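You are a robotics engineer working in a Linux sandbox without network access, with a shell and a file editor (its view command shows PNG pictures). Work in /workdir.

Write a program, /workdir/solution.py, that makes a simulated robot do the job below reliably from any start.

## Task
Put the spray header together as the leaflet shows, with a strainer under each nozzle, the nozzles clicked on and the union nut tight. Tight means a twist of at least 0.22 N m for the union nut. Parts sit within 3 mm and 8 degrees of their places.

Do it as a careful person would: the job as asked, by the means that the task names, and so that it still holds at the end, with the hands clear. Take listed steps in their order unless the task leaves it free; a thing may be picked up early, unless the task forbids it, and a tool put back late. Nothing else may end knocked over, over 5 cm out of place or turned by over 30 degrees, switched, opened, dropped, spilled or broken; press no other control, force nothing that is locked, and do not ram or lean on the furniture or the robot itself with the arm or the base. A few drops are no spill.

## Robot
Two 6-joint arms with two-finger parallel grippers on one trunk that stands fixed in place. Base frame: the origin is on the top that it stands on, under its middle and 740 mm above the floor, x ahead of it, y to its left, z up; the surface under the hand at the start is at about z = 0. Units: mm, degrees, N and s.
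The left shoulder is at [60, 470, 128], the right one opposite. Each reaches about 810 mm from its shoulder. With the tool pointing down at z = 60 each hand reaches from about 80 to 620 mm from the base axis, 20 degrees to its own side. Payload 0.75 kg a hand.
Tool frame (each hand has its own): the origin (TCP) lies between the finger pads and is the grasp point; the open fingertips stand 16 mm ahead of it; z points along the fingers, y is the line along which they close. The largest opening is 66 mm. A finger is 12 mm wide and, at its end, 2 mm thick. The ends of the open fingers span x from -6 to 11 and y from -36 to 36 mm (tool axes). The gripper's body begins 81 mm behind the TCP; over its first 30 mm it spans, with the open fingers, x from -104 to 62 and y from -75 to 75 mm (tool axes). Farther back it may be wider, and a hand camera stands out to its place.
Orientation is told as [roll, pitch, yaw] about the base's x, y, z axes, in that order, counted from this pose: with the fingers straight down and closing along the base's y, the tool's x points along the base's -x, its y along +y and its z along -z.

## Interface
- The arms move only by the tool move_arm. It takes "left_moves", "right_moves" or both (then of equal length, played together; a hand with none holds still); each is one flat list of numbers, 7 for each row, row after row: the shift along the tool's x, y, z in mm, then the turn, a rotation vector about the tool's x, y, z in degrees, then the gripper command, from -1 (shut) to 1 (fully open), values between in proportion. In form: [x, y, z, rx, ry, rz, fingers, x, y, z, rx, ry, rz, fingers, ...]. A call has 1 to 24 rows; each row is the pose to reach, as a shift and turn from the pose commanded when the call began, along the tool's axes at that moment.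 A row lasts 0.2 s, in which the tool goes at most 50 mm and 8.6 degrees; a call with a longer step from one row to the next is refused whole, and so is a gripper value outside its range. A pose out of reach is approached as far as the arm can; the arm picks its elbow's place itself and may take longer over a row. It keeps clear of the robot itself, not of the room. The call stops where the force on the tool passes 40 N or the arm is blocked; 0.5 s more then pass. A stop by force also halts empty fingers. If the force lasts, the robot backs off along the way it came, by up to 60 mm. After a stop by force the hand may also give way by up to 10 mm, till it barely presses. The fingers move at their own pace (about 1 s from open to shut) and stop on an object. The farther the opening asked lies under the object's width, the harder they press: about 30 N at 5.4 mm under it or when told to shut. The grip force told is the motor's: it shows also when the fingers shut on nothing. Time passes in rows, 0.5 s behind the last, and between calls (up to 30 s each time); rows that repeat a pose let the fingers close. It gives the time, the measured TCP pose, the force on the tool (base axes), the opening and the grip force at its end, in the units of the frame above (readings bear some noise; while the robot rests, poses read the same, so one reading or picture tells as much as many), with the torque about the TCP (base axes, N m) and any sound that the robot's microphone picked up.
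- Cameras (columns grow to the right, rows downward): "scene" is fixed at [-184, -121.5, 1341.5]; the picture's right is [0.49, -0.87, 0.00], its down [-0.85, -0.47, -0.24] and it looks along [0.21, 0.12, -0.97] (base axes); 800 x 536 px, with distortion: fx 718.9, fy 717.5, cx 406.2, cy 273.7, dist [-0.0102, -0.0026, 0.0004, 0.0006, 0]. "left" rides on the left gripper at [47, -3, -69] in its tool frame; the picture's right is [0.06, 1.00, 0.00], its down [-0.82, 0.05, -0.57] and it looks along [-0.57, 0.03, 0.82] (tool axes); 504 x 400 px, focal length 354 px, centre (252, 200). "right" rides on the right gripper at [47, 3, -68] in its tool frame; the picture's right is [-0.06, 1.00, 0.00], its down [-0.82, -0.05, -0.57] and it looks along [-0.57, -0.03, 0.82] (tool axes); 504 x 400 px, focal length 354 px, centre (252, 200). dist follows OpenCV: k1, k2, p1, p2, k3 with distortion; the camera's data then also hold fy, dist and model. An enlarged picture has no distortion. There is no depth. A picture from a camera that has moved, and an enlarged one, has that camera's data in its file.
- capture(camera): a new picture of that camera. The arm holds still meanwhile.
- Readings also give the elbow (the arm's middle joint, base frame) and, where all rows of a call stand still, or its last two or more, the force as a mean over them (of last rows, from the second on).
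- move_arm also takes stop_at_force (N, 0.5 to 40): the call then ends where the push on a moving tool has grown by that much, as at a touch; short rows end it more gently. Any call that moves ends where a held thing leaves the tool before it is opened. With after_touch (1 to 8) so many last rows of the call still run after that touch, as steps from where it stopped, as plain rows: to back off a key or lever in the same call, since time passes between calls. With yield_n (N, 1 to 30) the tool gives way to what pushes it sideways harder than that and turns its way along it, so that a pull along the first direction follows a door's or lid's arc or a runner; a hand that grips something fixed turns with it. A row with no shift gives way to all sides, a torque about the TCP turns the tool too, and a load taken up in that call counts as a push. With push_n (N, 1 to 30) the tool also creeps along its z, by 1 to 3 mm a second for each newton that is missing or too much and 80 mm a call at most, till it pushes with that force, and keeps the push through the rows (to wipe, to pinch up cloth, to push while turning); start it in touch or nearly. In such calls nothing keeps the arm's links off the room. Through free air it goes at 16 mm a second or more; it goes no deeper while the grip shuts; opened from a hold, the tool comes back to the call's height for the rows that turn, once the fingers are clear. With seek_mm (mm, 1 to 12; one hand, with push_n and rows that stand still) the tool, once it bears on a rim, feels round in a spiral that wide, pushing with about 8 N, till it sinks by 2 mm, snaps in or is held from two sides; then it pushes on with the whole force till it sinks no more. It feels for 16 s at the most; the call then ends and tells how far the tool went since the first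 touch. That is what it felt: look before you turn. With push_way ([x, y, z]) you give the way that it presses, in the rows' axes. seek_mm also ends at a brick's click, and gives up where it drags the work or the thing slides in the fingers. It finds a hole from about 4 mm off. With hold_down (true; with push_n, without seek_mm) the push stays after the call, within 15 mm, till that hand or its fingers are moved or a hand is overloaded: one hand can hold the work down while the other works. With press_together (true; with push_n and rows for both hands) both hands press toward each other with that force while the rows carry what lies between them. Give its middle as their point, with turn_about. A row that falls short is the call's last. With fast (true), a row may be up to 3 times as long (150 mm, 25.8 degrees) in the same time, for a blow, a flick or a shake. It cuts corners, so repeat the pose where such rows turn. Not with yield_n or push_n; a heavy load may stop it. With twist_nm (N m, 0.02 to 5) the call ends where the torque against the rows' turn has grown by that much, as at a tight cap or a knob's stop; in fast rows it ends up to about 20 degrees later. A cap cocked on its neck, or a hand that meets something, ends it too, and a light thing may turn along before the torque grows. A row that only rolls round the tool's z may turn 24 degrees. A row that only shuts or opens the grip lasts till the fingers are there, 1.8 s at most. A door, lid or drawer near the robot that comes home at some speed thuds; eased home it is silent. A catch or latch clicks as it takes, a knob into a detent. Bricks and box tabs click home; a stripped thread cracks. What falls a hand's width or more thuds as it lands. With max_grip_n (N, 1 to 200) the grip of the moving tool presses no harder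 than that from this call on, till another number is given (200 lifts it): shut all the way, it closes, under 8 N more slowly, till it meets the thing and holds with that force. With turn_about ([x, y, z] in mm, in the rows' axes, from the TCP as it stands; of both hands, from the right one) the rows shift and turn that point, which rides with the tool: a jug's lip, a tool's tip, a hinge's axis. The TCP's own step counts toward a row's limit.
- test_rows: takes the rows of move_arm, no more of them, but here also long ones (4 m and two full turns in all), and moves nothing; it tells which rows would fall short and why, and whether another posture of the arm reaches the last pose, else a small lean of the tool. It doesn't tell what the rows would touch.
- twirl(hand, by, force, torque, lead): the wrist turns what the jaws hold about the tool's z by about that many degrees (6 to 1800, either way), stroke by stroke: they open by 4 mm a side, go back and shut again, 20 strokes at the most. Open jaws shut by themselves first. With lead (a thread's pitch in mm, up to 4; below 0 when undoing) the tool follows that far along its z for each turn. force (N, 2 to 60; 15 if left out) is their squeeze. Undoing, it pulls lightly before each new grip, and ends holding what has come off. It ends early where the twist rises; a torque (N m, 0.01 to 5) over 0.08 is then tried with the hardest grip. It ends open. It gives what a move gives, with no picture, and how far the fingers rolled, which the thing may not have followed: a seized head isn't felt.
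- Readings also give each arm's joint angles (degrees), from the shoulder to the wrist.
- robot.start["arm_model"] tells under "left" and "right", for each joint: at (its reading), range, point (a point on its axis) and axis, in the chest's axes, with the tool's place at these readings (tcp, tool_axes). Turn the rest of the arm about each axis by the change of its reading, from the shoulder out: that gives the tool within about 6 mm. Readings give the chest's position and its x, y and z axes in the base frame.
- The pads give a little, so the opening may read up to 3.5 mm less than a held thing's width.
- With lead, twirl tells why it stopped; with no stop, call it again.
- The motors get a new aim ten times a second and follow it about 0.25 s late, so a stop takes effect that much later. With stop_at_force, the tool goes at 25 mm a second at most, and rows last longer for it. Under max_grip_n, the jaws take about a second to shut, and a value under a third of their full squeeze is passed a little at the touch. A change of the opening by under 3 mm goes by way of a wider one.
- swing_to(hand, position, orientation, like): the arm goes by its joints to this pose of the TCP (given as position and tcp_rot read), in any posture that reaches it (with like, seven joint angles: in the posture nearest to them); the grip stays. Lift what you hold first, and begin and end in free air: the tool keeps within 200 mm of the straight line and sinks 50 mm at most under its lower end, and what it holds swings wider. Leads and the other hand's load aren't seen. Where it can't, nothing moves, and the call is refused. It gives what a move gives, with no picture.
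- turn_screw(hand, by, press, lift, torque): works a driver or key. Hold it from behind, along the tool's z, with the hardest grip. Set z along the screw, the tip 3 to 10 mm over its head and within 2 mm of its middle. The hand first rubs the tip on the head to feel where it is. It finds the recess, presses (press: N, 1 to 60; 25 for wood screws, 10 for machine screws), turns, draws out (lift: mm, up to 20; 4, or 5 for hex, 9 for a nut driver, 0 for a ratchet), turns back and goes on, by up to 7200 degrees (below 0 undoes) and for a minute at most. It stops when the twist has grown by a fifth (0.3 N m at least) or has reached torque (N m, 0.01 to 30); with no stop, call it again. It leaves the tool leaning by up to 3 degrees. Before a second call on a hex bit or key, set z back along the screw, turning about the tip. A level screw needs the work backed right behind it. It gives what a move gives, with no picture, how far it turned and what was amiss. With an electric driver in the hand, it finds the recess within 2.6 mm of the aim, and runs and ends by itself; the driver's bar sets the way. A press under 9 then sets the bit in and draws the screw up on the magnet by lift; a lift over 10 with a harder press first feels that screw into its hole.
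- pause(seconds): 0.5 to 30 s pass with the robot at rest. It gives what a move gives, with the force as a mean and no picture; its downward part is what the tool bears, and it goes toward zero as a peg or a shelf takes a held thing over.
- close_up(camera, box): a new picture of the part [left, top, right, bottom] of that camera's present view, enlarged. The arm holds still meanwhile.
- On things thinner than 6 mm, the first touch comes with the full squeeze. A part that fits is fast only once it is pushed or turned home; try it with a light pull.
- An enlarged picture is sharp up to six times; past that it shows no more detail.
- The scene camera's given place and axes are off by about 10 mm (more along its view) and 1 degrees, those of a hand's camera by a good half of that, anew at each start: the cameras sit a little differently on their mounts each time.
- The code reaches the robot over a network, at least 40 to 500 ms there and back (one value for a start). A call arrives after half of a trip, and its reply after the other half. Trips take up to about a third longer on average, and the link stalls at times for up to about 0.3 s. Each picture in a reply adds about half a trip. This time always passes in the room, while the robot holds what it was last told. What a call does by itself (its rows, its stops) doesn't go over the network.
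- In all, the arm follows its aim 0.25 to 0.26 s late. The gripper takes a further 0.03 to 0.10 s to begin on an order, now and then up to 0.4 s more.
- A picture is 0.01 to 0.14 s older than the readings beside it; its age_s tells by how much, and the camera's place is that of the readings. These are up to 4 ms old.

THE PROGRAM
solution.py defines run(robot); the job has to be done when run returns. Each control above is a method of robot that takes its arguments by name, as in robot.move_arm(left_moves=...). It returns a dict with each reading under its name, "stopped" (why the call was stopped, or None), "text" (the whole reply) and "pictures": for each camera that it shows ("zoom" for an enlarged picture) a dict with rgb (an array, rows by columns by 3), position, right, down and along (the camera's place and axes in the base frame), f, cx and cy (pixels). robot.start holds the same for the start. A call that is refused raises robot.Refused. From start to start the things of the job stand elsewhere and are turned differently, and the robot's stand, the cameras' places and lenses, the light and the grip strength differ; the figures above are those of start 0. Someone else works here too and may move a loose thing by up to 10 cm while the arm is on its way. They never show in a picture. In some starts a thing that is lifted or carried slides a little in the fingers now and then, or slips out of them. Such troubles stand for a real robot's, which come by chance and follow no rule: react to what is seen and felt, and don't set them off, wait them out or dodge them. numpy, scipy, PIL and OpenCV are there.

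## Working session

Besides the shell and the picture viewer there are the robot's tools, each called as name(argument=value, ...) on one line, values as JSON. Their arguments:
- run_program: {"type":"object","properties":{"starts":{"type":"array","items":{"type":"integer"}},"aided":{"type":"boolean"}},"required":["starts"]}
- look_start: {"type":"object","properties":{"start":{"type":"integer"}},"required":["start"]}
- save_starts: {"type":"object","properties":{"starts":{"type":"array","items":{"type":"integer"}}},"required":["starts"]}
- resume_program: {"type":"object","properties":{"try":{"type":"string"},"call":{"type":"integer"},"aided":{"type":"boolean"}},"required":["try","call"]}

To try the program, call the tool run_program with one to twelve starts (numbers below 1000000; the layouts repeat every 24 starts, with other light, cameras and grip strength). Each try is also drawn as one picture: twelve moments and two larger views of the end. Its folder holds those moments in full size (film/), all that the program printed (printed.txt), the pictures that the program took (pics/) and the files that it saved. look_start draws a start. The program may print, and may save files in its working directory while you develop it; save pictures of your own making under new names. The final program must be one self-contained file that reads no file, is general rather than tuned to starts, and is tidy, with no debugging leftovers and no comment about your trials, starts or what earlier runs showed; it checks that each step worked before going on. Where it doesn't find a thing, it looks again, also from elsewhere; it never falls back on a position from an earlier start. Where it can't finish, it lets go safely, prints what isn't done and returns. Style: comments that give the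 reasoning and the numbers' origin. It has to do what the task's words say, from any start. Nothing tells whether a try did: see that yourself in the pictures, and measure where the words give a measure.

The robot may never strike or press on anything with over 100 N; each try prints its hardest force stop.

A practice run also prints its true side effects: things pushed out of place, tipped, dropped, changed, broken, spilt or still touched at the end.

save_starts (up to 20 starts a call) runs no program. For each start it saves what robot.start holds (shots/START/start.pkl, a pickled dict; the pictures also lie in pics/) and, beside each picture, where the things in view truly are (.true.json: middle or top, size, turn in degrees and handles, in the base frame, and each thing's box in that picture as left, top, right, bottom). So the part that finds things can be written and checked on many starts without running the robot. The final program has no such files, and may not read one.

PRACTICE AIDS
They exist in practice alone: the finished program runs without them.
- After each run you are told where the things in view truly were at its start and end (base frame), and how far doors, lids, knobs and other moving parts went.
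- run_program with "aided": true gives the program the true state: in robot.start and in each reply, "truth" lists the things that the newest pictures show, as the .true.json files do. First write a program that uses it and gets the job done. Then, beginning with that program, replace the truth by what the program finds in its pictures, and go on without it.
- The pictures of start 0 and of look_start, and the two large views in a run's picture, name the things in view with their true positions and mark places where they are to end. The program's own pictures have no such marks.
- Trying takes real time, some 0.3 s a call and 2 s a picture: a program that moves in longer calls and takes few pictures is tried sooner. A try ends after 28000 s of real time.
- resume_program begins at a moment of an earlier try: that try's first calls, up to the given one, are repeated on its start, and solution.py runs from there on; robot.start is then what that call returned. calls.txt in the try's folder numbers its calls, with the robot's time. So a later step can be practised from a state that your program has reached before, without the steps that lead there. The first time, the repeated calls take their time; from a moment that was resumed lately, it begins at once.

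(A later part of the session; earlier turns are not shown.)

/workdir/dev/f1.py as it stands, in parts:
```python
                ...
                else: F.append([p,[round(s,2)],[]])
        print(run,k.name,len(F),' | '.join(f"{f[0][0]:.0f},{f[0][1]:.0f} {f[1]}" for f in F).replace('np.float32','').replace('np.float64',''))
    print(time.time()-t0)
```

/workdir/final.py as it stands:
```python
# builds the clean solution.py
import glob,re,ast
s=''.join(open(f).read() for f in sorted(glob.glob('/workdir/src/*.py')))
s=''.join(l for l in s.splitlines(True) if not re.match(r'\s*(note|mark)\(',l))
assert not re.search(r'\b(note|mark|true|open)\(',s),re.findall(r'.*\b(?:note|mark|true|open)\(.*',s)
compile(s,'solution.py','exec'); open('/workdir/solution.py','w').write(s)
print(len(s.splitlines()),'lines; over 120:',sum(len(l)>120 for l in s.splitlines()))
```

run_program(starts=[57,58,61,65,68,70,55,64], aided=true)

```text
start 57: the program ran to its end; ended at 1566 s after 1075 calls; force stops 0; side effects: none; picture: runs/056_start57/film.png
truly, at the start (base frame, mm): spray header middle [174.0, 23.0, 20.0], turned -73.0 degrees; jet strainer middle [44.0, 310.0, 16.0], turned 107.0 degrees; jet strainer middle [86.0, 323.0, 16.0], turned 107.0 degrees; jet strainer middle [128.0, 336.0, 16.0], turned 107.0 degrees; jet strainer middle [170.0, 350.0, 16.0], turned 107.0 degrees; jet strainer middle [57.0, 268.0, 16.0], turned 107.0 degrees; jet strainer middle [99.0, 281.0, 16.0], turned 107.0 degrees; jet strainer middle [141.0, 294.0, 16.0], turned 107.0 degrees; jet strainer middle [183.0, 308.0, 16.0], turned 107.0 degrees; flow restrictor middle [335.0, 151.0, 14.0], turned 55.0 degrees; sealing washer middle [369.0, 108.0, 4.0],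 turned 94.0 degrees; hose tail middle [327.0, 0.0, 22.0], turned 82.0 degrees; red nozzle middle [38.0, -121.0, 17.0], turned 120.0 degrees; blue nozzle middle [118.0, -169.0, 17.0], turned 84.0 degrees; blue nozzle middle [259.0, -309.0, 17.0], turned 90.0 degrees; red nozzle middle [222.0, -166.0, 17.0], turned 89.0 degrees
truly, at the end (base frame, mm): spray header middle [159.0, 81.0, 20.0], turned -67.0 degrees; jet strainer middle [152.0, 206.0, 36.0], turned 118.0 degrees; flow restrictor middle [159.0, 81.0, 38.0], turned 53.0 degrees; hose tail middle [159.0, 81.0, 69.0], turned 83.0 degrees; red nozzle middle [152.0, 206.0, 42.0], turned -158.0 degrees; blue nozzle middle [174.0, 155.0, 41.0], turned 98.0 degrees; blue nozzle middle [145.0, 8.0, 41.0], turned 135.0 degrees; red nozzle middle [75.0, 174.0, 41.0], turned 129.0 degrees; red nozzle middle [167.0, -44.0, 41.0], turned 63.0 degrees; blue nozzle middle [97.0, 122.0, 41.0], turned -6.0 degrees; blue nozzle middle [222.0, 40.0, 41.0], turned 140.0 degrees; red nozzle middle [244.0, -12.0, 41.0], turned 110.0 degrees; union nut middle [159.0, 81.0, 47.0], turned 85.0 degrees; spout tube middle [310.0, 545.0, 68.0], turned 0.0 degrees; plunger knob middle [290.0, 465.0, 12.0], turned 90.0 degrees; portion collar middle [220.0, 465.0, 5.0], turned 90.0 degrees
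during view [14]
dragged [172.  21. -74.] [153.  85. -74.]
Looking again, as the views of the header do not agree.
[1075 1566]  [1075 1566] UNDONE []

start 58: the program ran to its end; ended at 1406 s after 952 calls; force stops 0; side effects: none; picture: runs/056_start58/film.png
truly, at the start (base frame, mm): spray header middle [222.0, -89.0, 20.0], turned -83.0 degrees; jet strainer middle [224.0, 176.0, 16.0], turned 80.0 degrees; jet strainer middle [267.0, 169.0, 16.0], turned 80.0 degrees; jet strainer middle [310.0, 161.0, 16.0], turned 80.0 degrees; jet strainer middle [354.0, 154.0, 16.0], turned 80.0 degrees; jet strainer middle [216.0, 133.0, 16.0], turned 80.0 degrees; jet strainer middle [260.0, 125.0, 16.0], turned 80.0 degrees; jet strainer middle [303.0, 118.0, 16.0], turned 80.0 degrees; jet strainer middle [346.0, 111.0, 16.0], turned 80.0 degrees; flow restrictor middle [351.0, 9.0, 14.0], turned 97.0 degrees; sealing washer middle [345.0, -55.0, 4.0], turned 102.0 degrees; hose tail middle [340.0, -139.0, 22.0], turned 75.0 degrees; red nozzle middle [16.0, -201.0, 17.0], turned 91.0 degrees; blue nozzle middle [111.0, -316.0, 17.0], turned 119.0 degrees; blue nozzle middle [227.0, -375.0, 17.0], turned 95.0 degrees; red nozzle middle [212.0, -272.0, 17.0], turned 107.0 degrees
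truly, at the end (base frame, mm): spray header middle [157.0, -73.0, 20.0], turned -78.0 degrees; hose tail middle [157.0, -73.0, 69.0], turned -19.0 degrees; red nozzle middle [173.0, 51.0, 42.0], turned -58.0 degrees; blue nozzle middle [185.0, -4.0, 41.0], turned 121.0 degrees; blue nozzle middle [103.0, -21.0, 41.0], turned 134.0 degrees; red nozzle middle [222.0, -180.0, 41.0], turned 85.0 degrees; red nozzle middle [92.0, 34.0, 41.0], turned 101.0 degrees; blue nozzle middle [128.0, -142.0, 41.0], turned 98.0 degrees; blue nozzle middle [211.0, -125.0, 42.0], turned 72.0 degrees; red nozzle middle [140.0, -197.0, 41.0], turned 142.0 degrees; union nut middle [157.0, -73.0, 47.0], turned -13.0 degrees; spout tube middle [310.0, 395.0, 68.0], turned 0.0 degrees; small ball middle [218.0, 395.0, 11.0], turned 90.0 degrees; drying block middle [230.0, 395.0, 17.0], turned -90.0 degrees; plunger knob middle [290.0, 315.0, 12.0], turned 90.0 degrees; lock ring middle [330.0, 485.0, 9.0], turned 90.0 degrees
dragged [223. -89. -83.] [145. -65. -93.]
Taking stock, as the place for the flow restrictor is not where it was.
[952 1405] U [952 1405] UNDONE []

start 61: the program ran to its end; ended at 1270 s after 1048 calls; force stops 0; side effects: none; picture: runs/056_start61/film.png
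truly, at the start (base frame, mm): spray header middle [171.0, 89.0, 20.0], turned -73.0 degrees; jet strainer middle [111.0, 339.0, 16.0], turned 97.0 degrees; jet strainer middle [154.0, 344.0, 16.0], turned 97.0 degrees; jet strainer middle [242.0, 355.0, 16.0], turned 97.0 degrees; jet strainer middle [116.0, 295.0, 16.0], turned 97.0 degrees; jet strainer middle [203.0, 306.0, 16.0], turned 97.0 degrees; jet strainer middle [247.0, 311.0, 16.0], turned 97.0 degrees; flow restrictor middle [320.0, 216.0, 14.0], turned 80.0 degrees; sealing washer middle [303.0, 146.0, 4.0], turned 101.0 degrees; hose tail middle [340.0, 75.0, 22.0], turned 110.0 degrees; red nozzle middle [126.0, -113.0, 17.0], turned 72.0 degrees; blue nozzle middle [345.0, -119.0, 17.0], turned 84.0 degrees; blue nozzle middle [46.0, -194.0, 17.0], turned 106.0 degrees; red nozzle middle [179.0, -95.0, 17.0], turned 81.0 degrees; red nozzle middle [160.0, -166.0, 17.0], turned 92.0 degrees; blue nozzle middle [104.0, -230.0, 17.0], turned 107.0 degrees
truly, at the end (base frame, mm): spray header middle [203.0, 80.0, 20.0], turned -68.0 degrees; jet strainer middle [199.0, 205.0, 36.0], turned 104.0 degrees; hose tail middle [203.0, 80.0, 69.0], turned -150.0 degrees; red nozzle middle [120.0, 173.0, 41.0], turned 79.0 degrees; blue nozzle middle [219.0, 153.0, 41.0], turned -175.0 degrees; blue nozzle middle [141.0, 122.0, 41.0], turned 33.0 degrees; red nozzle middle [198.0, 205.0, 41.0], turned 127.0 degrees; red nozzle middle [208.0, -45.0, 41.0], turned 91.0 degrees; blue nozzle middle [266.0, 38.0, 42.0], turned 32.0 degrees; blue nozzle middle [188.0, 7.0, 41.0], turned 8.0 degrees; red nozzle middle [286.0, -13.0, 41.0], turned 143.0 degrees; union nut middle [203.0, 80.0, 47.0], turned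 172.0 degrees; spout tube middle [310.0, 595.0, 68.0], turned 0.0 degrees; strainer block middle [172.0, 337.0, 7.0], turned -84.0 degrees; portion collar middle [220.0, 515.0, 5.0], turned 90.0 degrees; portion collar middle [160.0, 515.0, 5.0], turned 90.0 degrees
during view [21]
dragged [175.  87. 107.] [234.  74. 101.]
Looking again, as the views of the header do not agree.
[1048 1270]  [1048 1270] UNDONE []

start 65: the program ran to its end; ended at 1646 s after 1021 calls; force stops 0; side effects: none; picture: runs/056_start65/film.png
truly, at the start (base frame, mm): spray header middle [173.0, 28.0, 20.0], turned -87.0 degrees; jet strainer middle [154.0, 289.0, 16.0], turned 82.0 degrees; jet strainer middle [198.0, 283.0, 16.0], turned 82.0 degrees; jet strainer middle [241.0, 276.0, 16.0], turned 82.0 degrees; jet strainer middle [285.0, 270.0, 16.0], turned 82.0 degrees; jet strainer middle [148.0, 245.0, 16.0], turned 82.0 degrees; jet strainer middle [192.0, 239.0, 16.0], turned 82.0 degrees; jet strainer middle [235.0, 233.0, 16.0], turned 82.0 degrees; jet strainer middle [279.0, 227.0, 16.0], turned 82.0 degrees; flow restrictor middle [373.0, 174.0, 14.0], turned 121.0 degrees; sealing washer middle [361.0, 17.0, 4.0], turned 106.0 degrees; hose tail middle [283.0, 66.0, 22.0], turned 95.0 degrees; red nozzle middle [21.0, -119.0, 17.0], turned 70.0 degrees; blue nozzle middle [342.0, -234.0, 17.0], turned 125.0 degrees; blue nozzle middle [63.0, -203.0, 17.0], turned 86.0 degrees; red nozzle middle [155.0, -161.0, 17.0], turned 81.0 degrees
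truly, at the end (base frame, mm): spray header middle [131.0, 24.0, 20.0], turned -83.0 degrees; jet strainer middle [76.0, 136.0, 36.0], turned 32.0 degrees; hose tail middle [131.0, 24.0, 69.0], turned 75.0 degrees; red nozzle middle [159.0, 146.0, 41.0], turned 56.0 degrees; blue nozzle middle [180.0, -33.0, 41.0], turned 112.0 degrees; blue nozzle middle [82.0, 80.0, 41.0], turned 116.0 degrees; red nozzle middle [76.0, 136.0, 41.0], turned 112.0 degrees; red nozzle middle [102.0, -98.0, 41.0], turned 104.0 degrees; blue nozzle middle [96.0, -43.0, 41.0], turned 117.0 degrees; blue nozzle middle [165.0, 90.0, 41.0], turned 179.0 degrees; red nozzle middle [186.0, -88.0, 41.0], turned 94.0 degrees; union nut middle [131.0, 24.0, 47.0], turned 51.0 degrees; spout tube middle [310.0, 545.0, 68.0], turned 0.0 degrees; plunger knob middle [290.0, 465.0, 12.0], turned 90.0 degrees; portion collar middle [220.0, 465.0, 5.0], turned 90.0 degrees; portion collar middle [160.0, 465.0, 5.0], turned 90.0 degrees
during view [13]
dragged [177.  29.  93.] [111.  22.  98.]
Looking again, as the views of the header do not agree.
[1021 1645]  [1021 1645] UNDONE []

start 68: the program ran to its end; ended at 1629 s after 1049 calls; force stops 0; side effects: none; picture: runs/056_start68/film.png
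truly, at the start (base frame, mm): spray header middle [172.0, 54.0, 20.0], turned -93.0 degrees; jet strainer middle [99.0, 352.0, 16.0], turned 56.0 degrees; jet strainer middle [135.0, 328.0, 16.0], turned 56.0 degrees; jet strainer middle [172.0, 303.0, 16.0], turned 56.0 degrees; jet strainer middle [209.0, 279.0, 16.0], turned 56.0 degrees; jet strainer middle [74.0, 316.0, 16.0], turned 56.0 degrees; jet strainer middle [111.0, 291.0, 16.0], turned 56.0 degrees; jet strainer middle [147.0, 267.0, 16.0], turned 56.0 degrees; jet strainer middle [184.0, 242.0, 16.0], turned 56.0 degrees; flow restrictor middle [323.0, 250.0, 14.0], turned 99.0 degrees; sealing washer middle [347.0, 119.0, 4.0], turned 86.0 degrees; hose tail middle [272.0, 113.0, 22.0], turned 85.0 degrees; red nozzle middle [101.0, -141.0, 17.0], turned 118.0 degrees; blue nozzle middle [224.0, -184.0, 17.0], turned 63.0 degrees; blue nozzle middle [74.0, -216.0, 17.0], turned 93.0 degrees; red nozzle middle [183.0, -128.0, 17.0], turned 97.0 degrees
truly, at the end (base frame, mm): spray header middle [137.0, 41.0, 20.0], turned -91.0 degrees; jet strainer middle [181.0, 158.0, 36.0], turned 73.0 degrees; hose tail middle [137.0, 41.0, 69.0], turned 64.0 degrees; red nozzle middle [93.0, -76.0, 41.0], turned 106.0 degrees; blue nozzle middle [96.0, 104.0, 41.0], turned 117.0 degrees; blue nozzle middle [180.0, 102.0, 41.0], turned 86.0 degrees; red nozzle middle [181.0, 158.0, 42.0], turned 85.0 degrees; red nozzle middle [177.0, -78.0, 42.0], turned 80.0 degrees; blue nozzle middle [178.0, -22.0, 41.0], turned 117.0 degrees; blue nozzle middle [94.0, -21.0, 41.0], turned -70.0 degrees; red nozzle middle [97.0, 160.0, 42.0], turned 109.0 degrees; union nut middle [137.0, 41.0, 47.0], turned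 163.0 degrees; spout tube middle [310.0, 595.0, 68.0], turned 0.0 degrees; plunger knob middle [290.0, 515.0, 12.0], turned 90.0 degrees; portion collar middle [220.0, 515.0, 5.0], turned 90.0 degrees; portion collar middle [160.0, 515.0, 5.0], turned 90.0 degrees
during view [17]
dragged [173.  53. -93.] [121.  30. -94.]
Looking again, as the views of the header do not agree.
[1049 1629]  [1049 1629] UNDONE []

start 70: the program ran to its end; ended at 1437 s after 1043 calls; force stops 0; side effects: none; picture: runs/056_start70/film.png
truly, at the start (base frame, mm): spray header middle [163.0, 87.0, 20.0], turned -90.0 degrees; jet strainer middle [169.0, 396.0, 16.0], turned 72.0 degrees; jet strainer middle [211.0, 382.0, 16.0], turned 72.0 degrees; jet strainer middle [252.0, 368.0, 16.0], turned 72.0 degrees; jet strainer middle [294.0, 354.0, 16.0], turned 72.0 degrees; jet strainer middle [155.0, 354.0, 16.0], turned 72.0 degrees; jet strainer middle [197.0, 340.0, 16.0], turned 72.0 degrees; jet strainer middle [239.0, 326.0, 16.0], turned 72.0 degrees; jet strainer middle [280.0, 312.0, 16.0], turned 72.0 degrees; flow restrictor middle [360.0, 196.0, 14.0], turned 107.0 degrees; sealing washer middle [262.0, 149.0, 4.0], turned 109.0 degrees; hose tail middle [273.0, -17.0, 22.0], turned 126.0 degrees; blue nozzle middle [148.0, -94.0, 17.0], turned 90.0 degrees; blue nozzle middle [112.0, -232.0, 17.0], turned 66.0 degrees; red nozzle middle [330.0, -36.0, 17.0], turned 65.0 degrees; red nozzle middle [221.0, -173.0, 17.0], turned 113.0 degrees
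truly, at the end (base frame, mm): spray header middle [165.0, 137.0, 20.0], turned -97.0 degrees; jet strainer middle [137.0, 259.0, 36.0], turned 31.0 degrees; hose tail middle [165.0, 137.0, 69.0], turned 119.0 degrees; red nozzle middle [221.0, 249.0, 41.0], turned -164.0 degrees; blue nozzle middle [130.0, 203.0, 41.0], turned 92.0 degrees; blue nozzle middle [214.0, 193.0, 41.0], turned 132.0 degrees; red nozzle middle [137.0, 259.0, 41.0], turned -168.0 degrees; red nozzle middle [109.0, 25.0, 41.0], turned 135.0 degrees; blue nozzle middle [199.0, 70.0, 41.0], turned 106.0 degrees; blue nozzle middle [116.0, 80.0, 41.0], turned 121.0 degrees; red nozzle middle [193.0, 15.0, 41.0], turned 71.0 degrees; union nut middle [165.0, 137.0, 47.0], turned 30.0 degrees; strainer block middle [213.0, 362.0, 7.0], turned -108.0 degrees; plunger knob middle [290.0, 515.0, 12.0], turned 90.0 degrees; portion collar middle [220.0, 515.0, 5.0], turned 90.0 degrees; drying block middle [230.0, 595.0, 17.0], turned -90.0 degrees
dragged [165.  89.  90.] [174. 148.  85.]
Taking stock, as the place for the flow restrictor is not where it was.
Taking stock, as the washer is not at [264. 153.].
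[1043 1437]  [1043 1437] UNDONE []

start 55: the program ran to its end; ended at 1457 s after 1130 calls; force stops 0; side effects: none; picture: runs/056_start55/film.png
truly, at the start (base frame, mm): spray header middle [170.0, 80.0, 20.0], turned -91.0 degrees; jet strainer middle [247.0, 416.0, 16.0], turned 50.0 degrees; jet strainer middle [281.0, 387.0, 16.0], turned 50.0 degrees; jet strainer middle [315.0, 359.0, 16.0], turned 50.0 degrees; jet strainer middle [348.0, 331.0, 16.0], turned 50.0 degrees; jet strainer middle [219.0, 382.0, 16.0], turned 50.0 degrees; jet strainer middle [253.0, 354.0, 16.0], turned 50.0 degrees; jet strainer middle [286.0, 325.0, 16.0], turned 50.0 degrees; jet strainer middle [320.0, 297.0, 16.0], turned 50.0 degrees; flow restrictor middle [367.0, 190.0, 14.0], turned 120.0 degrees; sealing washer middle [286.0, 103.0, 4.0], turned 67.0 degrees; hose tail middle [361.0, 53.0, 22.0], turned 67.0 degrees; red nozzle middle [118.0, -96.0, 17.0], turned 107.0 degrees; blue nozzle middle [301.0, -52.0, 17.0], turned 95.0 degrees; blue nozzle middle [157.0, -271.0, 17.0], turned 119.0 degrees; red nozzle middle [182.0, -97.0, 17.0], turned 64.0 degrees
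truly, at the end (base frame, mm): spray header middle [121.0, 87.0, 20.0], turned -84.0 degrees; jet strainer middle [66.0, 200.0, 36.0], turned -23.0 degrees; hose tail middle [121.0, 87.0, 69.0], turned 159.0 degrees; red nozzle middle [149.0, 209.0, 41.0], turned 70.0 degrees; blue nozzle middle [155.0, 154.0, 41.0], turned 83.0 degrees; blue nozzle middle [85.0, 20.0, 42.0], turned 102.0 degrees; red nozzle middle [66.0, 200.0, 41.0], turned 52.0 degrees; red nozzle middle [175.0, -25.0, 41.0], turned 40.0 degrees; blue nozzle middle [169.0, 30.0, 41.0], turned 85.0 degrees; blue nozzle middle [72.0, 144.0, 41.0], turned -5.0 degrees; red nozzle middle [92.0, -35.0, 41.0], turned -64.0 degrees; union nut middle [121.0, 87.0, 47.0], turned 42.0 degrees; strainer block middle [268.0, 364.0, 7.0], turned -130.0 degrees; spout tube middle [310.0, 595.0, 68.0], turned 0.0 degrees; plunger knob middle [290.0, 515.0, 12.0], turned 90.0 degrees; portion collar middle [220.0, 515.0, 5.0], turned 90.0 degrees
during view [18]
dragged [167.  81. -91.] [111.  80. -86.]
Looking again, as the views of the header do not agree.
Taking stock, as the blue nozzle is not at [ 157. -270.].
[1130 1457]  [1130 1457] UNDONE []

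start 64: the program ran to its end; ended at 1411 s after 1131 calls; force stops 0; side effects: none; picture: runs/056_start64/film.png
truly, at the start (base frame, mm): spray header middle [217.0, 54.0, 20.0], turned -93.0 degrees; jet strainer middle [93.0, 342.0, 16.0], turned 83.0 degrees; jet strainer middle [137.0, 336.0, 16.0], turned 83.0 degrees; jet strainer middle [180.0, 331.0, 16.0], turned 83.0 degrees; jet strainer middle [224.0, 325.0, 16.0], turned 83.0 degrees; jet strainer middle [87.0, 298.0, 16.0], turned 83.0 degrees; jet strainer middle [131.0, 293.0, 16.0], turned 83.0 degrees; jet strainer middle [175.0, 287.0, 16.0], turned 83.0 degrees; jet strainer middle [218.0, 281.0, 16.0], turned 83.0 degrees; flow restrictor middle [355.0, 208.0, 14.0], turned 103.0 degrees; sealing washer middle [321.0, 155.0, 4.0], turned 87.0 degrees; hose tail middle [343.0, 65.0, 22.0], turned 111.0 degrees; red nozzle middle [115.0, -21.0, 17.0], turned 87.0 degrees; blue nozzle middle [332.0, -160.0, 17.0], turned 109.0 degrees; blue nozzle middle [91.0, -254.0, 17.0], turned 125.0 degrees; red nozzle middle [97.0, -78.0, 17.0], turned 64.0 degrees
truly, at the end (base frame, mm): spray header middle [220.0, 97.0, 20.0], turned -95.0 degrees; jet strainer middle [188.0, 218.0, 36.0], turned 92.0 degrees; flow restrictor middle [220.0, 97.0, 38.0], turned -162.0 degrees; hose tail middle [220.0, 97.0, 69.0], turned -141.0 degrees; red nozzle middle [188.0, 218.0, 41.0], turned 51.0 degrees; blue nozzle middle [183.0, 163.0, 41.0], turned 172.0 degrees; blue nozzle middle [173.0, 38.0, 41.0], turned 120.0 degrees; red nozzle middle [272.0, 211.0, 41.0], turned 100.0 degrees; red nozzle middle [252.0, -24.0, 42.0], turned 71.0 degrees; blue nozzle middle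 [257.0, 32.0, 41.0], turned 91.0 degrees; blue nozzle middle [267.0, 155.0, 41.0], turned -120.0 degrees; red nozzle middle [169.0, -18.0, 41.0], turned 123.0 degrees; union nut middle [220.0, 97.0, 47.0], turned -173.0 degrees; spout tube middle [310.0, 595.0, 68.0], turned 0.0 degrees; plunger knob middle [290.0, 515.0, 12.0], turned 90.0 degrees; portion collar middle [220.0, 515.0, 5.0], turned 90.0 degrees
during view [20]
dragged [220.  50. -94.] [236. 102. -89.]
Looking again, as the views of the header do not agree.
Taking stock, as the blue nozzle is not at [321.   1.].
[1131 1411]  [1131 1411] UNDONE []
```

```bash
cd /workdir; grep -h "unmoved" runs/056*/notes.txt | sed 's/np.float64//g; s/\(\.[0-9]\)[0-9]*/\1/g; s/.*unmoved//' | tr '\n' ' '; python3 final.py; python3 tmp/unused.py; cp solution.py tmp/final_057.py; rm -rf src_057; cp -r src src_057
```

```text
 [(0.5), (0.7)]  [(0.3), (0.1)]  [(0.7), (0.4)]  [(0.4), (0.3)]  [(0.4), (0.5)]  [(0.3), (0.7)]  [(0.5), (41.5)]  [(1.4), (1.1)]  [(0.4), (0.6)]  [(1.0), (0.5)]  [(0.4), (0.4)]  [(0.7), (49.4)]  [(0.5), (0.1)]  [(0.7), (0.7)]  [(0.4), (0.4)]  [(0.3), (0.4)] 1841 lines; over 120: 0
unused def run
undefined set()
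no doc ['costs']
```

run_program(starts=[613825,401211,475253,626215,603345,364283,68389,546640,55361,497155,917301,69935])

```text
start 613825: the program ran to its end; ended at 1440 s after 874 calls; force stops 0; side effects: none; picture: runs/057_start613825/film.png
truly, at the start (base frame, mm): spray header middle [174.0, 98.0, 20.0], turned -81.0 degrees; jet strainer middle [190.0, 390.0, 16.0], turned 68.0 degrees; jet strainer middle [231.0, 374.0, 16.0], turned 68.0 degrees; jet strainer middle [272.0, 357.0, 16.0], turned 68.0 degrees; jet strainer middle [313.0, 341.0, 16.0], turned 68.0 degrees; jet strainer middle [174.0, 349.0, 16.0], turned 68.0 degrees; jet strainer middle [215.0, 333.0, 16.0], turned 68.0 degrees; jet strainer middle [256.0, 317.0, 16.0], turned 68.0 degrees; jet strainer middle [296.0, 300.0, 16.0], turned 68.0 degrees; flow restrictor middle [374.0, 187.0, 14.0], turned 79.0 degrees; sealing washer middle [349.0, 145.0, 4.0], turned 92.0 degrees; hose tail middle [290.0, 114.0, 22.0], turned 106.0 degrees; red nozzle middle [52.0, -89.0, 17.0], turned 80.0 degrees; blue nozzle middle [288.0, -53.0, 17.0], turned 111.0 degrees; blue nozzle middle [101.0, -278.0, 17.0], turned 75.0 degrees; red nozzle middle [209.0, -129.0, 17.0], turned 65.0 degrees
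truly, at the end (base frame, mm): spray header middle [174.0, 98.0, 20.0], turned -81.0 degrees; jet strainer middle [115.0, 208.0, 36.0], turned 38.0 degrees; hose tail middle [175.0, 98.0, 69.0], turned 90.0 degrees; red nozzle middle [198.0, 221.0, 41.0], turned 18.0 degrees; blue nozzle middle [206.0, 166.0, 41.0], turned 111.0 degrees; blue nozzle middle [225.0, 43.0, 41.0], turned -7.0 degrees; red nozzle middle [115.0, 208.0, 41.0], turned 63.0 degrees; red nozzle middle [234.0, -12.0, 41.0], turned 31.0 degrees; blue nozzle middle [143.0, 31.0, 41.0], turned 109.0 degrees; blue nozzle middle [123.0, 153.0, 41.0], turned 131.0 degrees; red nozzle middle [151.0, -25.0, 41.0], turned 1.0 degrees; union nut middle [174.0, 98.0, 47.0], turned -154.0 degrees; strainer block middle [229.0, 353.0, 7.0], turned -112.0 degrees; spout tube middle [310.0, 595.0, 68.0], turned 0.0 degrees; plunger knob middle [290.0, 515.0, 12.0], turned 90.0 degrees; portion collar middle [220.0, 515.0, 5.0], turned 90.0 degrees
The spray header is assembled.

start 401211: the program ran to its end; ended at 1263 s after 847 calls; force stops 0; side effects: none; picture: runs/057_start401211/film.png
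truly, at the start (base frame, mm): spray header middle [199.0, 21.0, 20.0], turned -100.0 degrees; jet strainer middle [214.0, 309.0, 16.0], turned 109.0 degrees; jet strainer middle [255.0, 323.0, 16.0], turned 109.0 degrees; jet strainer middle [297.0, 337.0, 16.0], turned 109.0 degrees; jet strainer middle [339.0, 352.0, 16.0], turned 109.0 degrees; jet strainer middle [228.0, 267.0, 16.0], turned 109.0 degrees; jet strainer middle [270.0, 281.0, 16.0], turned 109.0 degrees; jet strainer middle [311.0, 296.0, 16.0], turned 109.0 degrees; jet strainer middle [353.0, 310.0, 16.0], turned 109.0 degrees; flow restrictor middle [309.0, 117.0, 14.0], turned 93.0 degrees; sealing washer middle [339.0, 73.0, 4.0], turned 89.0 degrees; hose tail middle [341.0, 14.0, 22.0], turned 64.0 degrees; red nozzle middle [76.0, -61.0, 17.0], turned 60.0 degrees; blue nozzle middle [219.0, -229.0, 17.0], turned 93.0 degrees; blue nozzle middle [164.0, -165.0, 17.0], turned 64.0 degrees; red nozzle middle [228.0, -184.0, 17.0], turned 92.0 degrees
truly, at the end (base frame, mm): spray header middle [199.0, 22.0, 20.0], turned -100.0 degrees; jet strainer middle [220.0, -101.0, 36.0], turned 48.0 degrees; hose tail middle [198.0, 23.0, 69.0], turned 170.0 degrees; red nozzle middle [177.0, 146.0, 41.0], turned 44.0 degrees; blue nozzle middle [168.0, 91.0, 41.0], turned 133.0 degrees; blue nozzle middle [251.0, 77.0, 41.0], turned 65.0 degrees; red nozzle middle [137.0, -87.0, 41.0], turned 111.0 degrees; red nozzle middle [260.0, 132.0, 41.0], turned -170.0 degrees; blue nozzle middle [229.0, -46.0, 41.0], turned -60.0 degrees; blue nozzle middle [147.0, -32.0, 41.0], turned -160.0 degrees; red nozzle middle [220.0, -101.0, 41.0], turned -1.0 degrees; union nut middle [199.0, 22.0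, 47.0], turned -32.0 degrees; spout tube middle [310.0, 545.0, 68.0], turned 0.0 degrees; plunger knob middle [290.0, 465.0, 12.0], turned 90.0 degrees; strainer block middle [271.0, 321.0, 7.0], turned -72.0 degrees; portion collar middle [220.0, 465.0, 5.0], turned 90.0 degrees
Taking stock, as the blue nozzle is not at [ 178. -165.].
The spray header is assembled.

start 475253: the program ran to its end; ended at 1222 s after 898 calls; force stops 0; side effects: none; picture: runs/057_start475253/film.png
truly, at the start (base frame, mm): spray header middle [237.0, 103.0, 20.0], turned -92.0 degrees; jet strainer middle [141.0, 382.0, 16.0], turned 82.0 degrees; jet strainer middle [185.0, 376.0, 16.0], turned 82.0 degrees; jet strainer middle [228.0, 370.0, 16.0], turned 82.0 degrees; jet strainer middle [272.0, 363.0, 16.0], turned 82.0 degrees; jet strainer middle [135.0, 339.0, 16.0], turned 82.0 degrees; jet strainer middle [178.0, 332.0, 16.0], turned 82.0 degrees; jet strainer middle [222.0, 326.0, 16.0], turned 82.0 degrees; jet strainer middle [266.0, 320.0, 16.0], turned 82.0 degrees; flow restrictor middle [357.0, 196.0, 14.0], turned 98.0 degrees; sealing washer middle [343.0, 145.0, 4.0], turned 63.0 degrees; hose tail middle [336.0, 30.0, 22.0], turned 95.0 degrees; red nozzle middle [82.0, -139.0, 17.0], turned 98.0 degrees; blue nozzle middle [140.0, -66.0, 17.0], turned 72.0 degrees; blue nozzle middle [156.0, -243.0, 17.0], turned 85.0 degrees; red nozzle middle [210.0, -147.0, 17.0], turned 121.0 degrees
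truly, at the end (base frame, mm): spray header middle [237.0, 103.0, 20.0], turned -92.0 degrees; jet strainer middle [200.0, 222.0, 36.0], turned 110.0 degrees; hose tail middle [237.0, 103.0, 69.0], turned 119.0 degrees; red nozzle middle [284.0, 219.0, 41.0], turned 139.0 degrees; blue nozzle middle [197.0, 167.0, 41.0], turned 100.0 degrees; blue nozzle middle [281.0, 163.0, 41.0], turned -63.0 degrees; red nozzle middle [190.0, -13.0, 41.0], turned 132.0 degrees; red nozzle middle [274.0, -16.0, 41.0], turned 89.0 degrees; blue nozzle middle [276.0, 40.0, 41.0], turned 166.0 degrees; blue nozzle middle [192.0, 43.0, 41.0], turned 61.0 degrees; red nozzle middle [200.0, 222.0, 41.0], turned 123.0 degrees; union nut middle [237.0, 103.0, 47.0], turned 137.0 degrees; spout tube middle [310.0, 595.0, 68.0], turned 0.0 degrees; plunger knob middle [290.0, 515.0, 12.0], turned 90.0 degrees; strainer block middle [194.0, 359.0, 7.0], turned -99.0 degrees; portion collar middle [220.0, 515.0, 5.0], turned 90.0 degrees
The spray header is assembled.

start 626215: the program ran to its end; ended at 1198 s after 843 calls; force stops 0; side effects: none; picture: runs/057_start626215/film.png
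truly, at the start (base frame, mm): spray header middle [170.0, 80.0, 20.0], turned -91.0 degrees; jet strainer middle [247.0, 416.0, 16.0], turned 50.0 degrees; jet strainer middle [281.0, 387.0, 16.0], turned 50.0 degrees; jet strainer middle [315.0, 359.0, 16.0], turned 50.0 degrees; jet strainer middle [348.0, 331.0, 16.0], turned 50.0 degrees; jet strainer middle [219.0, 382.0, 16.0], turned 50.0 degrees; jet strainer middle [253.0, 354.0, 16.0], turned 50.0 degrees; jet strainer middle [286.0, 325.0, 16.0], turned 50.0 degrees; jet strainer middle [320.0, 297.0, 16.0], turned 50.0 degrees; flow restrictor middle [367.0, 190.0, 14.0], turned 120.0 degrees; sealing washer middle [286.0, 103.0, 4.0], turned 67.0 degrees; hose tail middle [361.0, 53.0, 22.0], turned 67.0 degrees; red nozzle middle [118.0, -96.0, 17.0], turned 107.0 degrees; blue nozzle middle [301.0, -52.0, 17.0], turned 95.0 degrees; blue nozzle middle [157.0, -271.0, 17.0], turned 119.0 degrees; red nozzle middle [182.0, -97.0, 17.0], turned 64.0 degrees
truly, at the end (base frame, mm): spray header middle [170.0, 81.0, 20.0], turned -91.0 degrees; hose tail middle [170.0, 81.0, 69.0], turned 166.0 degrees; red nozzle middle [131.0, 200.0, 41.0], turned 116.0 degrees; blue nozzle middle [130.0, 144.0, 41.0], turned 81.0 degrees; blue nozzle middle [211.0, 18.0, 41.0], turned 128.0 degrees; red nozzle middle [215.0, 198.0, 41.0], turned 96.0 degrees; red nozzle middle [125.0, -36.0, 41.0], turned 46.0 degrees; blue nozzle middle [126.0, 20.0, 41.0], turned 74.0 degrees; blue nozzle middle [214.0, 142.0, 41.0], turned -79.0 degrees; red nozzle middle [209.0, -38.0, 41.0], turned 26.0 degrees; union nut middle [170.0, 81.0, 47.0], turned 23.0 degrees; strainer block middle [268.0, 366.0, 7.0], turned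 -129.0 degrees; spout tube middle [310.0, 595.0, 68.0], turned 0.0 degrees; plunger knob middle [290.0, 515.0, 12.0], turned 90.0 degrees; portion collar middle [220.0, 515.0, 5.0], turned 90.0 degrees; portion collar middle [160.0, 515.0, 5.0], turned 90.0 degrees
The spray header is assembled.

start 603345: the program ran to its end; ended at 1087 s after 889 calls; force stops 0; side effects: none; picture: runs/057_start603345/film.png
truly, at the start (base frame, mm): spray header middle [174.0, 23.0, 20.0], turned -73.0 degrees; jet strainer middle [44.0, 310.0, 16.0], turned 107.0 degrees; jet strainer middle [86.0, 323.0, 16.0], turned 107.0 degrees; jet strainer middle [128.0, 337.0, 16.0], turned 107.0 degrees; jet strainer middle [170.0, 350.0, 16.0], turned 107.0 degrees; jet strainer middle [57.0, 268.0, 16.0], turned 107.0 degrees; jet strainer middle [99.0, 281.0, 16.0], turned 107.0 degrees; jet strainer middle [141.0, 295.0, 16.0], turned 107.0 degrees; jet strainer middle [183.0, 308.0, 16.0], turned 107.0 degrees; flow restrictor middle [335.0, 151.0, 14.0], turned 55.0 degrees; sealing washer middle [369.0, 108.0, 4.0], turned 94.0 degrees; hose tail middle [327.0, 0.0, 22.0], turned 82.0 degrees; red nozzle middle [38.0, -121.0, 17.0], turned 120.0 degrees; blue nozzle middle [118.0, -169.0, 17.0], turned 84.0 degrees; blue nozzle middle [260.0, -309.0, 17.0], turned 90.0 degrees; red nozzle middle [222.0, -165.0, 17.0], turned 89.0 degrees
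truly, at the end (base frame, mm): spray header middle [174.0, 23.0, 20.0], turned -73.0 degrees; hose tail middle [174.0, 24.0, 69.0], turned 84.0 degrees; red nozzle middle [180.0, 148.0, 41.0], turned 105.0 degrees; blue nozzle middle [196.0, 95.0, 41.0], turned 81.0 degrees; blue nozzle middle [151.0, -48.0, 41.0], turned 158.0 degrees; red nozzle middle [100.0, 124.0, 41.0], turned 112.0 degrees; red nozzle middle [167.0, -102.0, 41.0], turned 61.0 degrees; blue nozzle middle [116.0, 71.0, 41.0], turned 65.0 degrees; blue nozzle middle [232.0, -24.0, 42.0], turned -12.0 degrees; red nozzle middle [248.0, -78.0, 41.0], turned 84.0 degrees; union nut middle [174.0, 23.0, 47.0], turned 70.0 degrees; spout tube middle [310.0, 545.0, 68.0], turned 0.0 degrees; plunger knob middle [290.0, 465.0, 12.0], turned 90.0 degrees; portion collar middle [220.0, 465.0, 5.0], turned 90.0 degrees; portion collar middle [160.0, 465.0, 5.0], turned 90.0 degrees; small ball middle [218.0, 545.0, 11.0], turned 90.0 degrees
The spray header is assembled.

start 364283: the program ran to its end; ended at 1210 s after 928 calls; force stops 0; side effects: none; picture: runs/057_start364283/film.png
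truly, at the start (base frame, mm): spray header middle [200.0, 60.0, 20.0], turned -88.0 degrees; jet strainer middle [191.0, 349.0, 16.0], turned 99.0 degrees; jet strainer middle [234.0, 356.0, 16.0], turned 99.0 degrees; jet strainer middle [277.0, 363.0, 16.0], turned 99.0 degrees; jet strainer middle [321.0, 370.0, 16.0], turned 99.0 degrees; jet strainer middle [198.0, 306.0, 16.0], turned 99.0 degrees; jet strainer middle [241.0, 313.0, 16.0], turned 99.0 degrees; jet strainer middle [285.0, 320.0, 16.0], turned 99.0 degrees; jet strainer middle [328.0, 327.0, 16.0], turned 99.0 degrees; flow restrictor middle [287.0, 248.0, 14.0], turned 87.0 degrees; sealing washer middle [314.0, 189.0, 4.0], turned 80.0 degrees; hose tail middle [314.0, 68.0, 22.0], turned 78.0 degrees; red nozzle middle [84.0, -58.0, 17.0], turned 71.0 degrees; blue nozzle middle [227.0, -194.0, 17.0], turned 90.0 degrees; blue nozzle middle [142.0, -124.0, 17.0], turned 104.0 degrees; red nozzle middle [322.0, -116.0, 17.0], turned 68.0 degrees
truly, at the end (base frame, mm): spray header middle [200.0, 61.0, 20.0], turned -88.0 degrees; flow restrictor middle [200.0, 62.0, 38.0], turned 60.0 degrees; hose tail middle [200.0, 61.0, 69.0], turned 83.0 degrees; red nozzle middle [238.0, 181.0, 41.0], turned 70.0 degrees; blue nozzle middle [156.0, 122.0, 41.0], turned 66.0 degrees; blue nozzle middle [240.0, 125.0, 41.0], turned 124.0 degrees; red nozzle middle [246.0, -55.0, 41.0], turned 65.0 degrees; red nozzle middle [162.0, -58.0, 41.0], turned 96.0 degrees; blue nozzle middle [160.0, -2.0, 41.0], turned 87.0 degrees; blue nozzle middle [244.0, 1.0, 41.0], turned 31.0 degrees; red nozzle middle [154.0, 178.0, 41.0], turned 126.0 degrees; union nut middle [200.0, 61.0, 47.0], turned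 72.0 degrees; strainer block middle [247.0, 346.0, 7.0], turned -80.0 degrees; spout tube middle [310.0, 595.0, 68.0], turned 0.0 degrees; plunger knob middle [290.0, 515.0, 12.0], turned 90.0 degrees; portion collar middle [220.0, 515.0, 5.0], turned 90.0 degrees
Taking stock, as the hose tail is not at [310.  73.].
The spray header is assembled.

start 68389: the program ran to its end; ended at 1474 s after 852 calls; force stops 0; side effects: none; picture: runs/057_start68389/film.png
truly, at the start (base frame, mm): spray header middle [171.0, 89.0, 20.0], turned -73.0 degrees; jet strainer middle [111.0, 339.0, 16.0], turned 97.0 degrees; jet strainer middle [155.0, 344.0, 16.0], turned 97.0 degrees; jet strainer middle [198.0, 349.0, 16.0], turned 97.0 degrees; jet strainer middle [242.0, 355.0, 16.0], turned 97.0 degrees; jet strainer middle [116.0, 295.0, 16.0], turned 97.0 degrees; jet strainer middle [160.0, 301.0, 16.0], turned 97.0 degrees; jet strainer middle [203.0, 306.0, 16.0], turned 97.0 degrees; jet strainer middle [247.0, 311.0, 16.0], turned 97.0 degrees; flow restrictor middle [321.0, 216.0, 14.0], turned 80.0 degrees; sealing washer middle [303.0, 146.0, 4.0], turned 101.0 degrees; hose tail middle [341.0, 75.0, 22.0], turned 110.0 degrees; red nozzle middle [126.0, -113.0, 17.0], turned 72.0 degrees; blue nozzle middle [345.0, -119.0, 17.0], turned 84.0 degrees; blue nozzle middle [46.0, -194.0, 17.0], turned 106.0 degrees; red nozzle middle [179.0, -95.0, 17.0], turned 81.0 degrees
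truly, at the end (base frame, mm): spray header middle [172.0, 90.0, 20.0], turned -73.0 degrees; jet strainer middle [177.0, 216.0, 36.0], turned 100.0 degrees; hose tail middle [172.0, 91.0, 69.0], turned -148.0 degrees; red nozzle middle [97.0, 190.0, 41.0], turned 76.0 degrees; blue nozzle middle [194.0, 162.0, 41.0], turned -158.0 degrees; blue nozzle middle [114.0, 137.0, 41.0], turned -40.0 degrees; red nozzle middle [177.0, 216.0, 41.0], turned 126.0 degrees; red nozzle middle [166.0, -35.0, 41.0], turned 97.0 degrees; blue nozzle middle [230.0, 44.0, 41.0], turned 36.0 degrees; blue nozzle middle [150.0, 19.0, 41.0], turned 11.0 degrees; red nozzle middle [247.0, -11.0, 41.0], turned 137.0 degrees; union nut middle [172.0, 90.0, 47.0], turned 169.0 degrees; spout tube middle [310.0, 595.0, 68.0], turned 0.0 degrees; plunger knob middle [290.0, 515.0, 12.0], turned 90.0 degrees; strainer block middle [171.0, 336.0, 7.0], turned -84.0 degrees; portion collar middle [220.0, 515.0, 5.0], turned 90.0 degrees
The spray header is assembled.

start 546640: the program ran to its end; ended at 1094 s after 881 calls; force stops 0; side effects: none; picture: runs/057_start546640/film.png
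truly, at the start (base frame, mm): spray header middle [217.0, 54.0, 20.0], turned -93.0 degrees; jet strainer middle [93.0, 342.0, 16.0], turned 83.0 degrees; jet strainer middle [137.0, 336.0, 16.0], turned 83.0 degrees; jet strainer middle [180.0, 331.0, 16.0], turned 83.0 degrees; jet strainer middle [224.0, 325.0, 16.0], turned 83.0 degrees; jet strainer middle [87.0, 298.0, 16.0], turned 83.0 degrees; jet strainer middle [131.0, 293.0, 16.0], turned 83.0 degrees; jet strainer middle [175.0, 287.0, 16.0], turned 83.0 degrees; jet strainer middle [218.0, 281.0, 16.0], turned 83.0 degrees; flow restrictor middle [355.0, 208.0, 14.0], turned 103.0 degrees; sealing washer middle [321.0, 155.0, 4.0], turned 87.0 degrees; hose tail middle [343.0, 66.0, 22.0], turned 111.0 degrees; red nozzle middle [115.0, -21.0, 17.0], turned 87.0 degrees; blue nozzle middle [332.0, -160.0, 17.0], turned 109.0 degrees; blue nozzle middle [92.0, -254.0, 17.0], turned 125.0 degrees; red nozzle middle [97.0, -78.0, 17.0], turned 64.0 degrees
truly, at the end (base frame, mm): spray header middle [217.0, 54.0, 20.0], turned -93.0 degrees; jet strainer middle [265.0, 170.0, 36.0], turned 85.0 degrees; hose tail middle [217.0, 55.0, 69.0], turned -144.0 degrees; red nozzle middle [181.0, 174.0, 41.0], turned 47.0 degrees; blue nozzle middle [178.0, 119.0, 41.0], turned 107.0 degrees; blue nozzle middle [172.0, -5.0, 41.0], turned 119.0 degrees; red nozzle middle [265.0, 170.0, 41.0], turned 96.0 degrees; red nozzle middle [252.0, -66.0, 41.0], turned 69.0 degrees; blue nozzle middle [256.0, -10.0, 41.0], turned 107.0 degrees; blue nozzle middle [262.0, 114.0, 41.0], turned 100.0 degrees; red nozzle middle [169.0, -61.0, 41.0], turned 96.0 degrees; union nut middle [217.0, 54.0, 47.0], turned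 8.0 degrees; spout tube middle [310.0, 595.0, 68.0], turned 0.0 degrees; portion collar middle [220.0, 515.0, 5.0], turned 90.0 degrees; strainer block middle [145.0, 327.0, 7.0], turned -98.0 degrees; portion collar middle [160.0, 515.0, 5.0], turned 90.0 degrees
The spray header is assembled.

start 55361: the program ran to its end; ended at 1231 s after 811 calls; force stops 0; side effects: none; picture: runs/057_start55361/film.png
truly, at the start (base frame, mm): spray header middle [173.0, 28.0, 20.0], turned -87.0 degrees; jet strainer middle [154.0, 289.0, 16.0], turned 82.0 degrees; jet strainer middle [198.0, 283.0, 16.0], turned 82.0 degrees; jet strainer middle [241.0, 277.0, 16.0], turned 82.0 degrees; jet strainer middle [285.0, 270.0, 16.0], turned 82.0 degrees; jet strainer middle [148.0, 245.0, 16.0], turned 82.0 degrees; jet strainer middle [191.0, 239.0, 16.0], turned 82.0 degrees; jet strainer middle [235.0, 233.0, 16.0], turned 82.0 degrees; jet strainer middle [279.0, 227.0, 16.0], turned 82.0 degrees; flow restrictor middle [373.0, 174.0, 14.0], turned 121.0 degrees; sealing washer middle [361.0, 17.0, 4.0], turned 106.0 degrees; hose tail middle [283.0, 66.0, 22.0], turned 95.0 degrees; red nozzle middle [21.0, -119.0, 17.0], turned 70.0 degrees; blue nozzle middle [342.0, -234.0, 17.0], turned 125.0 degrees; blue nozzle middle [63.0, -203.0, 17.0], turned 86.0 degrees; red nozzle middle [156.0, -161.0, 17.0], turned 81.0 degrees
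truly, at the end (base frame, mm): spray header middle [172.0, 30.0, 20.0], turned -88.0 degrees; jet strainer middle [125.0, 146.0, 36.0], turned 58.0 degrees; flow restrictor middle [172.0, 30.0, 38.0], turned -153.0 degrees; hose tail middle [172.0, 30.0, 69.0], turned 78.0 degrees; red nozzle middle [209.0, 150.0, 41.0], turned 50.0 degrees; blue nozzle middle [217.0, -29.0, 41.0], turned 125.0 degrees; blue nozzle middle [128.0, 90.0, 41.0], turned 96.0 degrees; red nozzle middle [125.0, 147.0, 41.0], turned 93.0 degrees; red nozzle middle [135.0, -90.0, 41.0], turned 97.0 degrees; blue nozzle middle [133.0, -33.0, 41.0], turned 127.0 degrees; blue nozzle middle [212.0, 94.0, 41.0], turned 175.0 degrees; red nozzle middle [219.0, -86.0, 41.0], turned 91.0 degrees; union nut middle [172.0, 30.0, 47.0], turned 23.0 degrees; spout tube middle [310.0, 545.0, 68.0], turned 0.0 degrees; plunger knob middle [290.0, 465.0, 12.0], turned 90.0 degrees; portion collar middle [220.0, 465.0, 5.0], turned 90.0 degrees
The spray header is assembled.

start 497155: the program ran to its end; ended at 1192 s after 902 calls; force stops 0; side effects: none; picture: runs/057_start497155/film.png
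truly, at the start (base frame, mm): spray header middle [175.0, 100.0, 20.0], turned -92.0 degrees; jet strainer middle [97.0, 352.0, 16.0], turned 97.0 degrees; jet strainer middle [141.0, 358.0, 16.0], turned 97.0 degrees; jet strainer middle [185.0, 363.0, 16.0], turned 97.0 degrees; jet strainer middle [228.0, 368.0, 16.0], turned 97.0 degrees; jet strainer middle [103.0, 309.0, 16.0], turned 97.0 degrees; jet strainer middle [146.0, 314.0, 16.0], turned 97.0 degrees; jet strainer middle [190.0, 319.0, 16.0], turned 97.0 degrees; jet strainer middle [234.0, 325.0, 16.0], turned 97.0 degrees; flow restrictor middle [269.0, 154.0, 14.0], turned 89.0 degrees; sealing washer middle [324.0, 157.0, 4.0], turned 109.0 degrees; hose tail middle [352.0, 61.0, 22.0], turned 64.0 degrees; red nozzle middle [128.0, -113.0, 17.0], turned 117.0 degrees; blue nozzle middle [214.0, -173.0, 17.0], turned 96.0 degrees; blue nozzle middle [27.0, -198.0, 17.0], turned 78.0 degrees; red nozzle middle [332.0, -98.0, 17.0], turned 121.0 degrees
truly, at the end (base frame, mm): spray header middle [175.0, 101.0, 20.0], turned -92.0 degrees; hose tail middle [175.0, 101.0, 69.0], turned 165.0 degrees; red nozzle middle [137.0, 220.0, 41.0], turned 128.0 degrees; blue nozzle middle [219.0, 161.0, 42.0], turned -87.0 degrees; blue nozzle middle [130.0, 40.0, 41.0], turned 62.0 degrees; red nozzle middle [128.0, -15.0, 41.0], turned 29.0 degrees; red nozzle middle [212.0, -19.0, 41.0], turned 62.0 degrees; blue nozzle middle [214.0, 37.0, 41.0], turned 67.0 degrees; blue nozzle middle [135.0, 164.0, 41.0], turned 70.0 degrees; red nozzle middle [221.0, 217.0, 41.0], turned 78.0 degrees; union nut middle [175.0, 101.0, 47.0], turned 75.0 degrees; plunger knob middle [290.0, 515.0, 12.0], turned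 90.0 degrees; portion collar middle [220.0, 515.0, 5.0], turned 90.0 degrees; strainer block middle [158.0, 351.0, 7.0], turned -84.0 degrees; portion collar middle [160.0, 515.0, 5.0], turned 90.0 degrees; small ball middle [218.0, 595.0, 11.0], turned 90.0 degrees
The spray header is assembled.

start 917301: the program ran to its end; ended at 1406 s after 891 calls; force stops 0; side effects: none; picture: runs/057_start917301/film.png
truly, at the start (base frame, mm): spray header middle [221.0, 100.0, 20.0], turned -90.0 degrees; jet strainer middle [200.0, 396.0, 16.0], turned 73.0 degrees; jet strainer middle [242.0, 383.0, 16.0], turned 73.0 degrees; jet strainer middle [284.0, 370.0, 16.0], turned 73.0 degrees; jet strainer middle [326.0, 357.0, 16.0], turned 73.0 degrees; jet strainer middle [187.0, 354.0, 16.0], turned 73.0 degrees; jet strainer middle [229.0, 341.0, 16.0], turned 73.0 degrees; jet strainer middle [271.0, 328.0, 16.0], turned 73.0 degrees; jet strainer middle [313.0, 315.0, 16.0], turned 73.0 degrees; flow restrictor middle [367.0, 173.0, 14.0], turned 87.0 degrees; sealing washer middle [389.0, 72.0, 4.0], turned 92.0 degrees; hose tail middle [329.0, 48.0, 22.0], turned 114.0 degrees; red nozzle middle [109.0, -110.0, 17.0], turned 74.0 degrees; blue nozzle middle [84.0, -184.0, 17.0], turned 81.0 degrees; blue nozzle middle [280.0, -283.0, 17.0], turned 78.0 degrees; red nozzle middle [190.0, -119.0, 17.0], turned 122.0 degrees
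truly, at the end (base frame, mm): spray header middle [220.0, 101.0, 20.0], turned -90.0 degrees; jet strainer middle [178.0, 219.0, 36.0], turned 51.0 degrees; hose tail middle [220.0, 101.0, 69.0], turned 104.0 degrees; red nozzle middle [262.0, 219.0, 41.0], turned 107.0 degrees; blue nozzle middle [262.0, 163.0, 41.0], turned 72.0 degrees; blue nozzle middle [179.0, 39.0, 41.0], turned 55.0 degrees; red nozzle middle [178.0, 219.0, 41.0], turned 138.0 degrees; red nozzle middle [179.0, -17.0, 41.0], turned 95.0 degrees; blue nozzle middle [263.0, 40.0, 41.0], turned 110.0 degrees; blue nozzle middle [178.0, 163.0, 41.0], turned 130.0 degrees; red nozzle middle [263.0, -16.0, 41.0], turned 124.0 degrees; union nut middle [220.0, 101.0, 47.0], turned 83.0 degrees; strainer block middle [242.0, 365.0, 7.0], turned -107.0 degrees; spout tube middle [310.0, 595.0, 68.0], turned 0.0 degrees; plunger knob middle [290.0, 515.0, 12.0], turned 90.0 degrees; portion collar middle [220.0, 515.0, 5.0], turned 90.0 degrees
The spray header is assembled.

start 69935: the program ran to its end; ended at 1174 s after 821 calls; force stops 0; side effects: none; picture: runs/057_start69935/film.png
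truly, at the start (base frame, mm): spray header middle [198.0, 109.0, 20.0], turned -86.0 degrees; jet strainer middle [238.0, 355.0, 16.0], turned 110.0 degrees; jet strainer middle [279.0, 370.0, 16.0], turned 110.0 degrees; jet strainer middle [321.0, 384.0, 16.0], turned 110.0 degrees; jet strainer middle [362.0, 399.0, 16.0], turned 110.0 degrees; jet strainer middle [253.0, 313.0, 16.0], turned 110.0 degrees; jet strainer middle [294.0, 328.0, 16.0], turned 110.0 degrees; jet strainer middle [335.0, 343.0, 16.0], turned 110.0 degrees; jet strainer middle [377.0, 358.0, 16.0], turned 110.0 degrees; flow restrictor middle [382.0, 137.0, 14.0], turned 67.0 degrees; sealing washer middle [307.0, 126.0, 4.0], turned 96.0 degrees; hose tail middle [342.0, 69.0, 22.0], turned 82.0 degrees; red nozzle middle [154.0, -106.0, 17.0], turned 100.0 degrees; blue nozzle middle [225.0, -195.0, 17.0], turned 86.0 degrees; blue nozzle middle [127.0, -255.0, 17.0], turned 80.0 degrees; red nozzle middle [307.0, -55.0, 17.0], turned 104.0 degrees
truly, at the end (base frame, mm): spray header middle [198.0, 111.0, 20.0], turned -86.0 degrees; jet strainer middle [231.0, 231.0, 36.0], turned 83.0 degrees; flow restrictor middle [198.0, 111.0, 38.0], turned 164.0 degrees; hose tail middle [198.0, 111.0, 69.0], turned 98.0 degrees; red nozzle middle [147.0, 225.0, 41.0], turned 80.0 degrees; blue nozzle middle [244.0, 52.0, 41.0], turned 93.0 degrees; blue nozzle middle [161.0, 45.0, 41.0], turned 87.0 degrees; red nozzle middle [231.0, 231.0, 41.0], turned 113.0 degrees; red nozzle middle [248.0, -4.0, 41.0], turned 75.0 degrees; blue nozzle middle [235.0, 176.0, 42.0], turned 53.0 degrees; blue nozzle middle [151.0, 169.0, 41.0], turned 41.0 degrees; red nozzle middle [165.0, -10.0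, 41.0], turned 103.0 degrees; union nut middle [198.0, 111.0, 47.0], turned -135.0 degrees; strainer block middle [292.0, 362.0, 7.0], turned -71.0 degrees; plunger knob middle [290.0, 515.0, 12.0], turned 90.0 degrees; portion collar middle [220.0, 515.0, 5.0], turned 90.0 degrees
The spray header is assembled.
```

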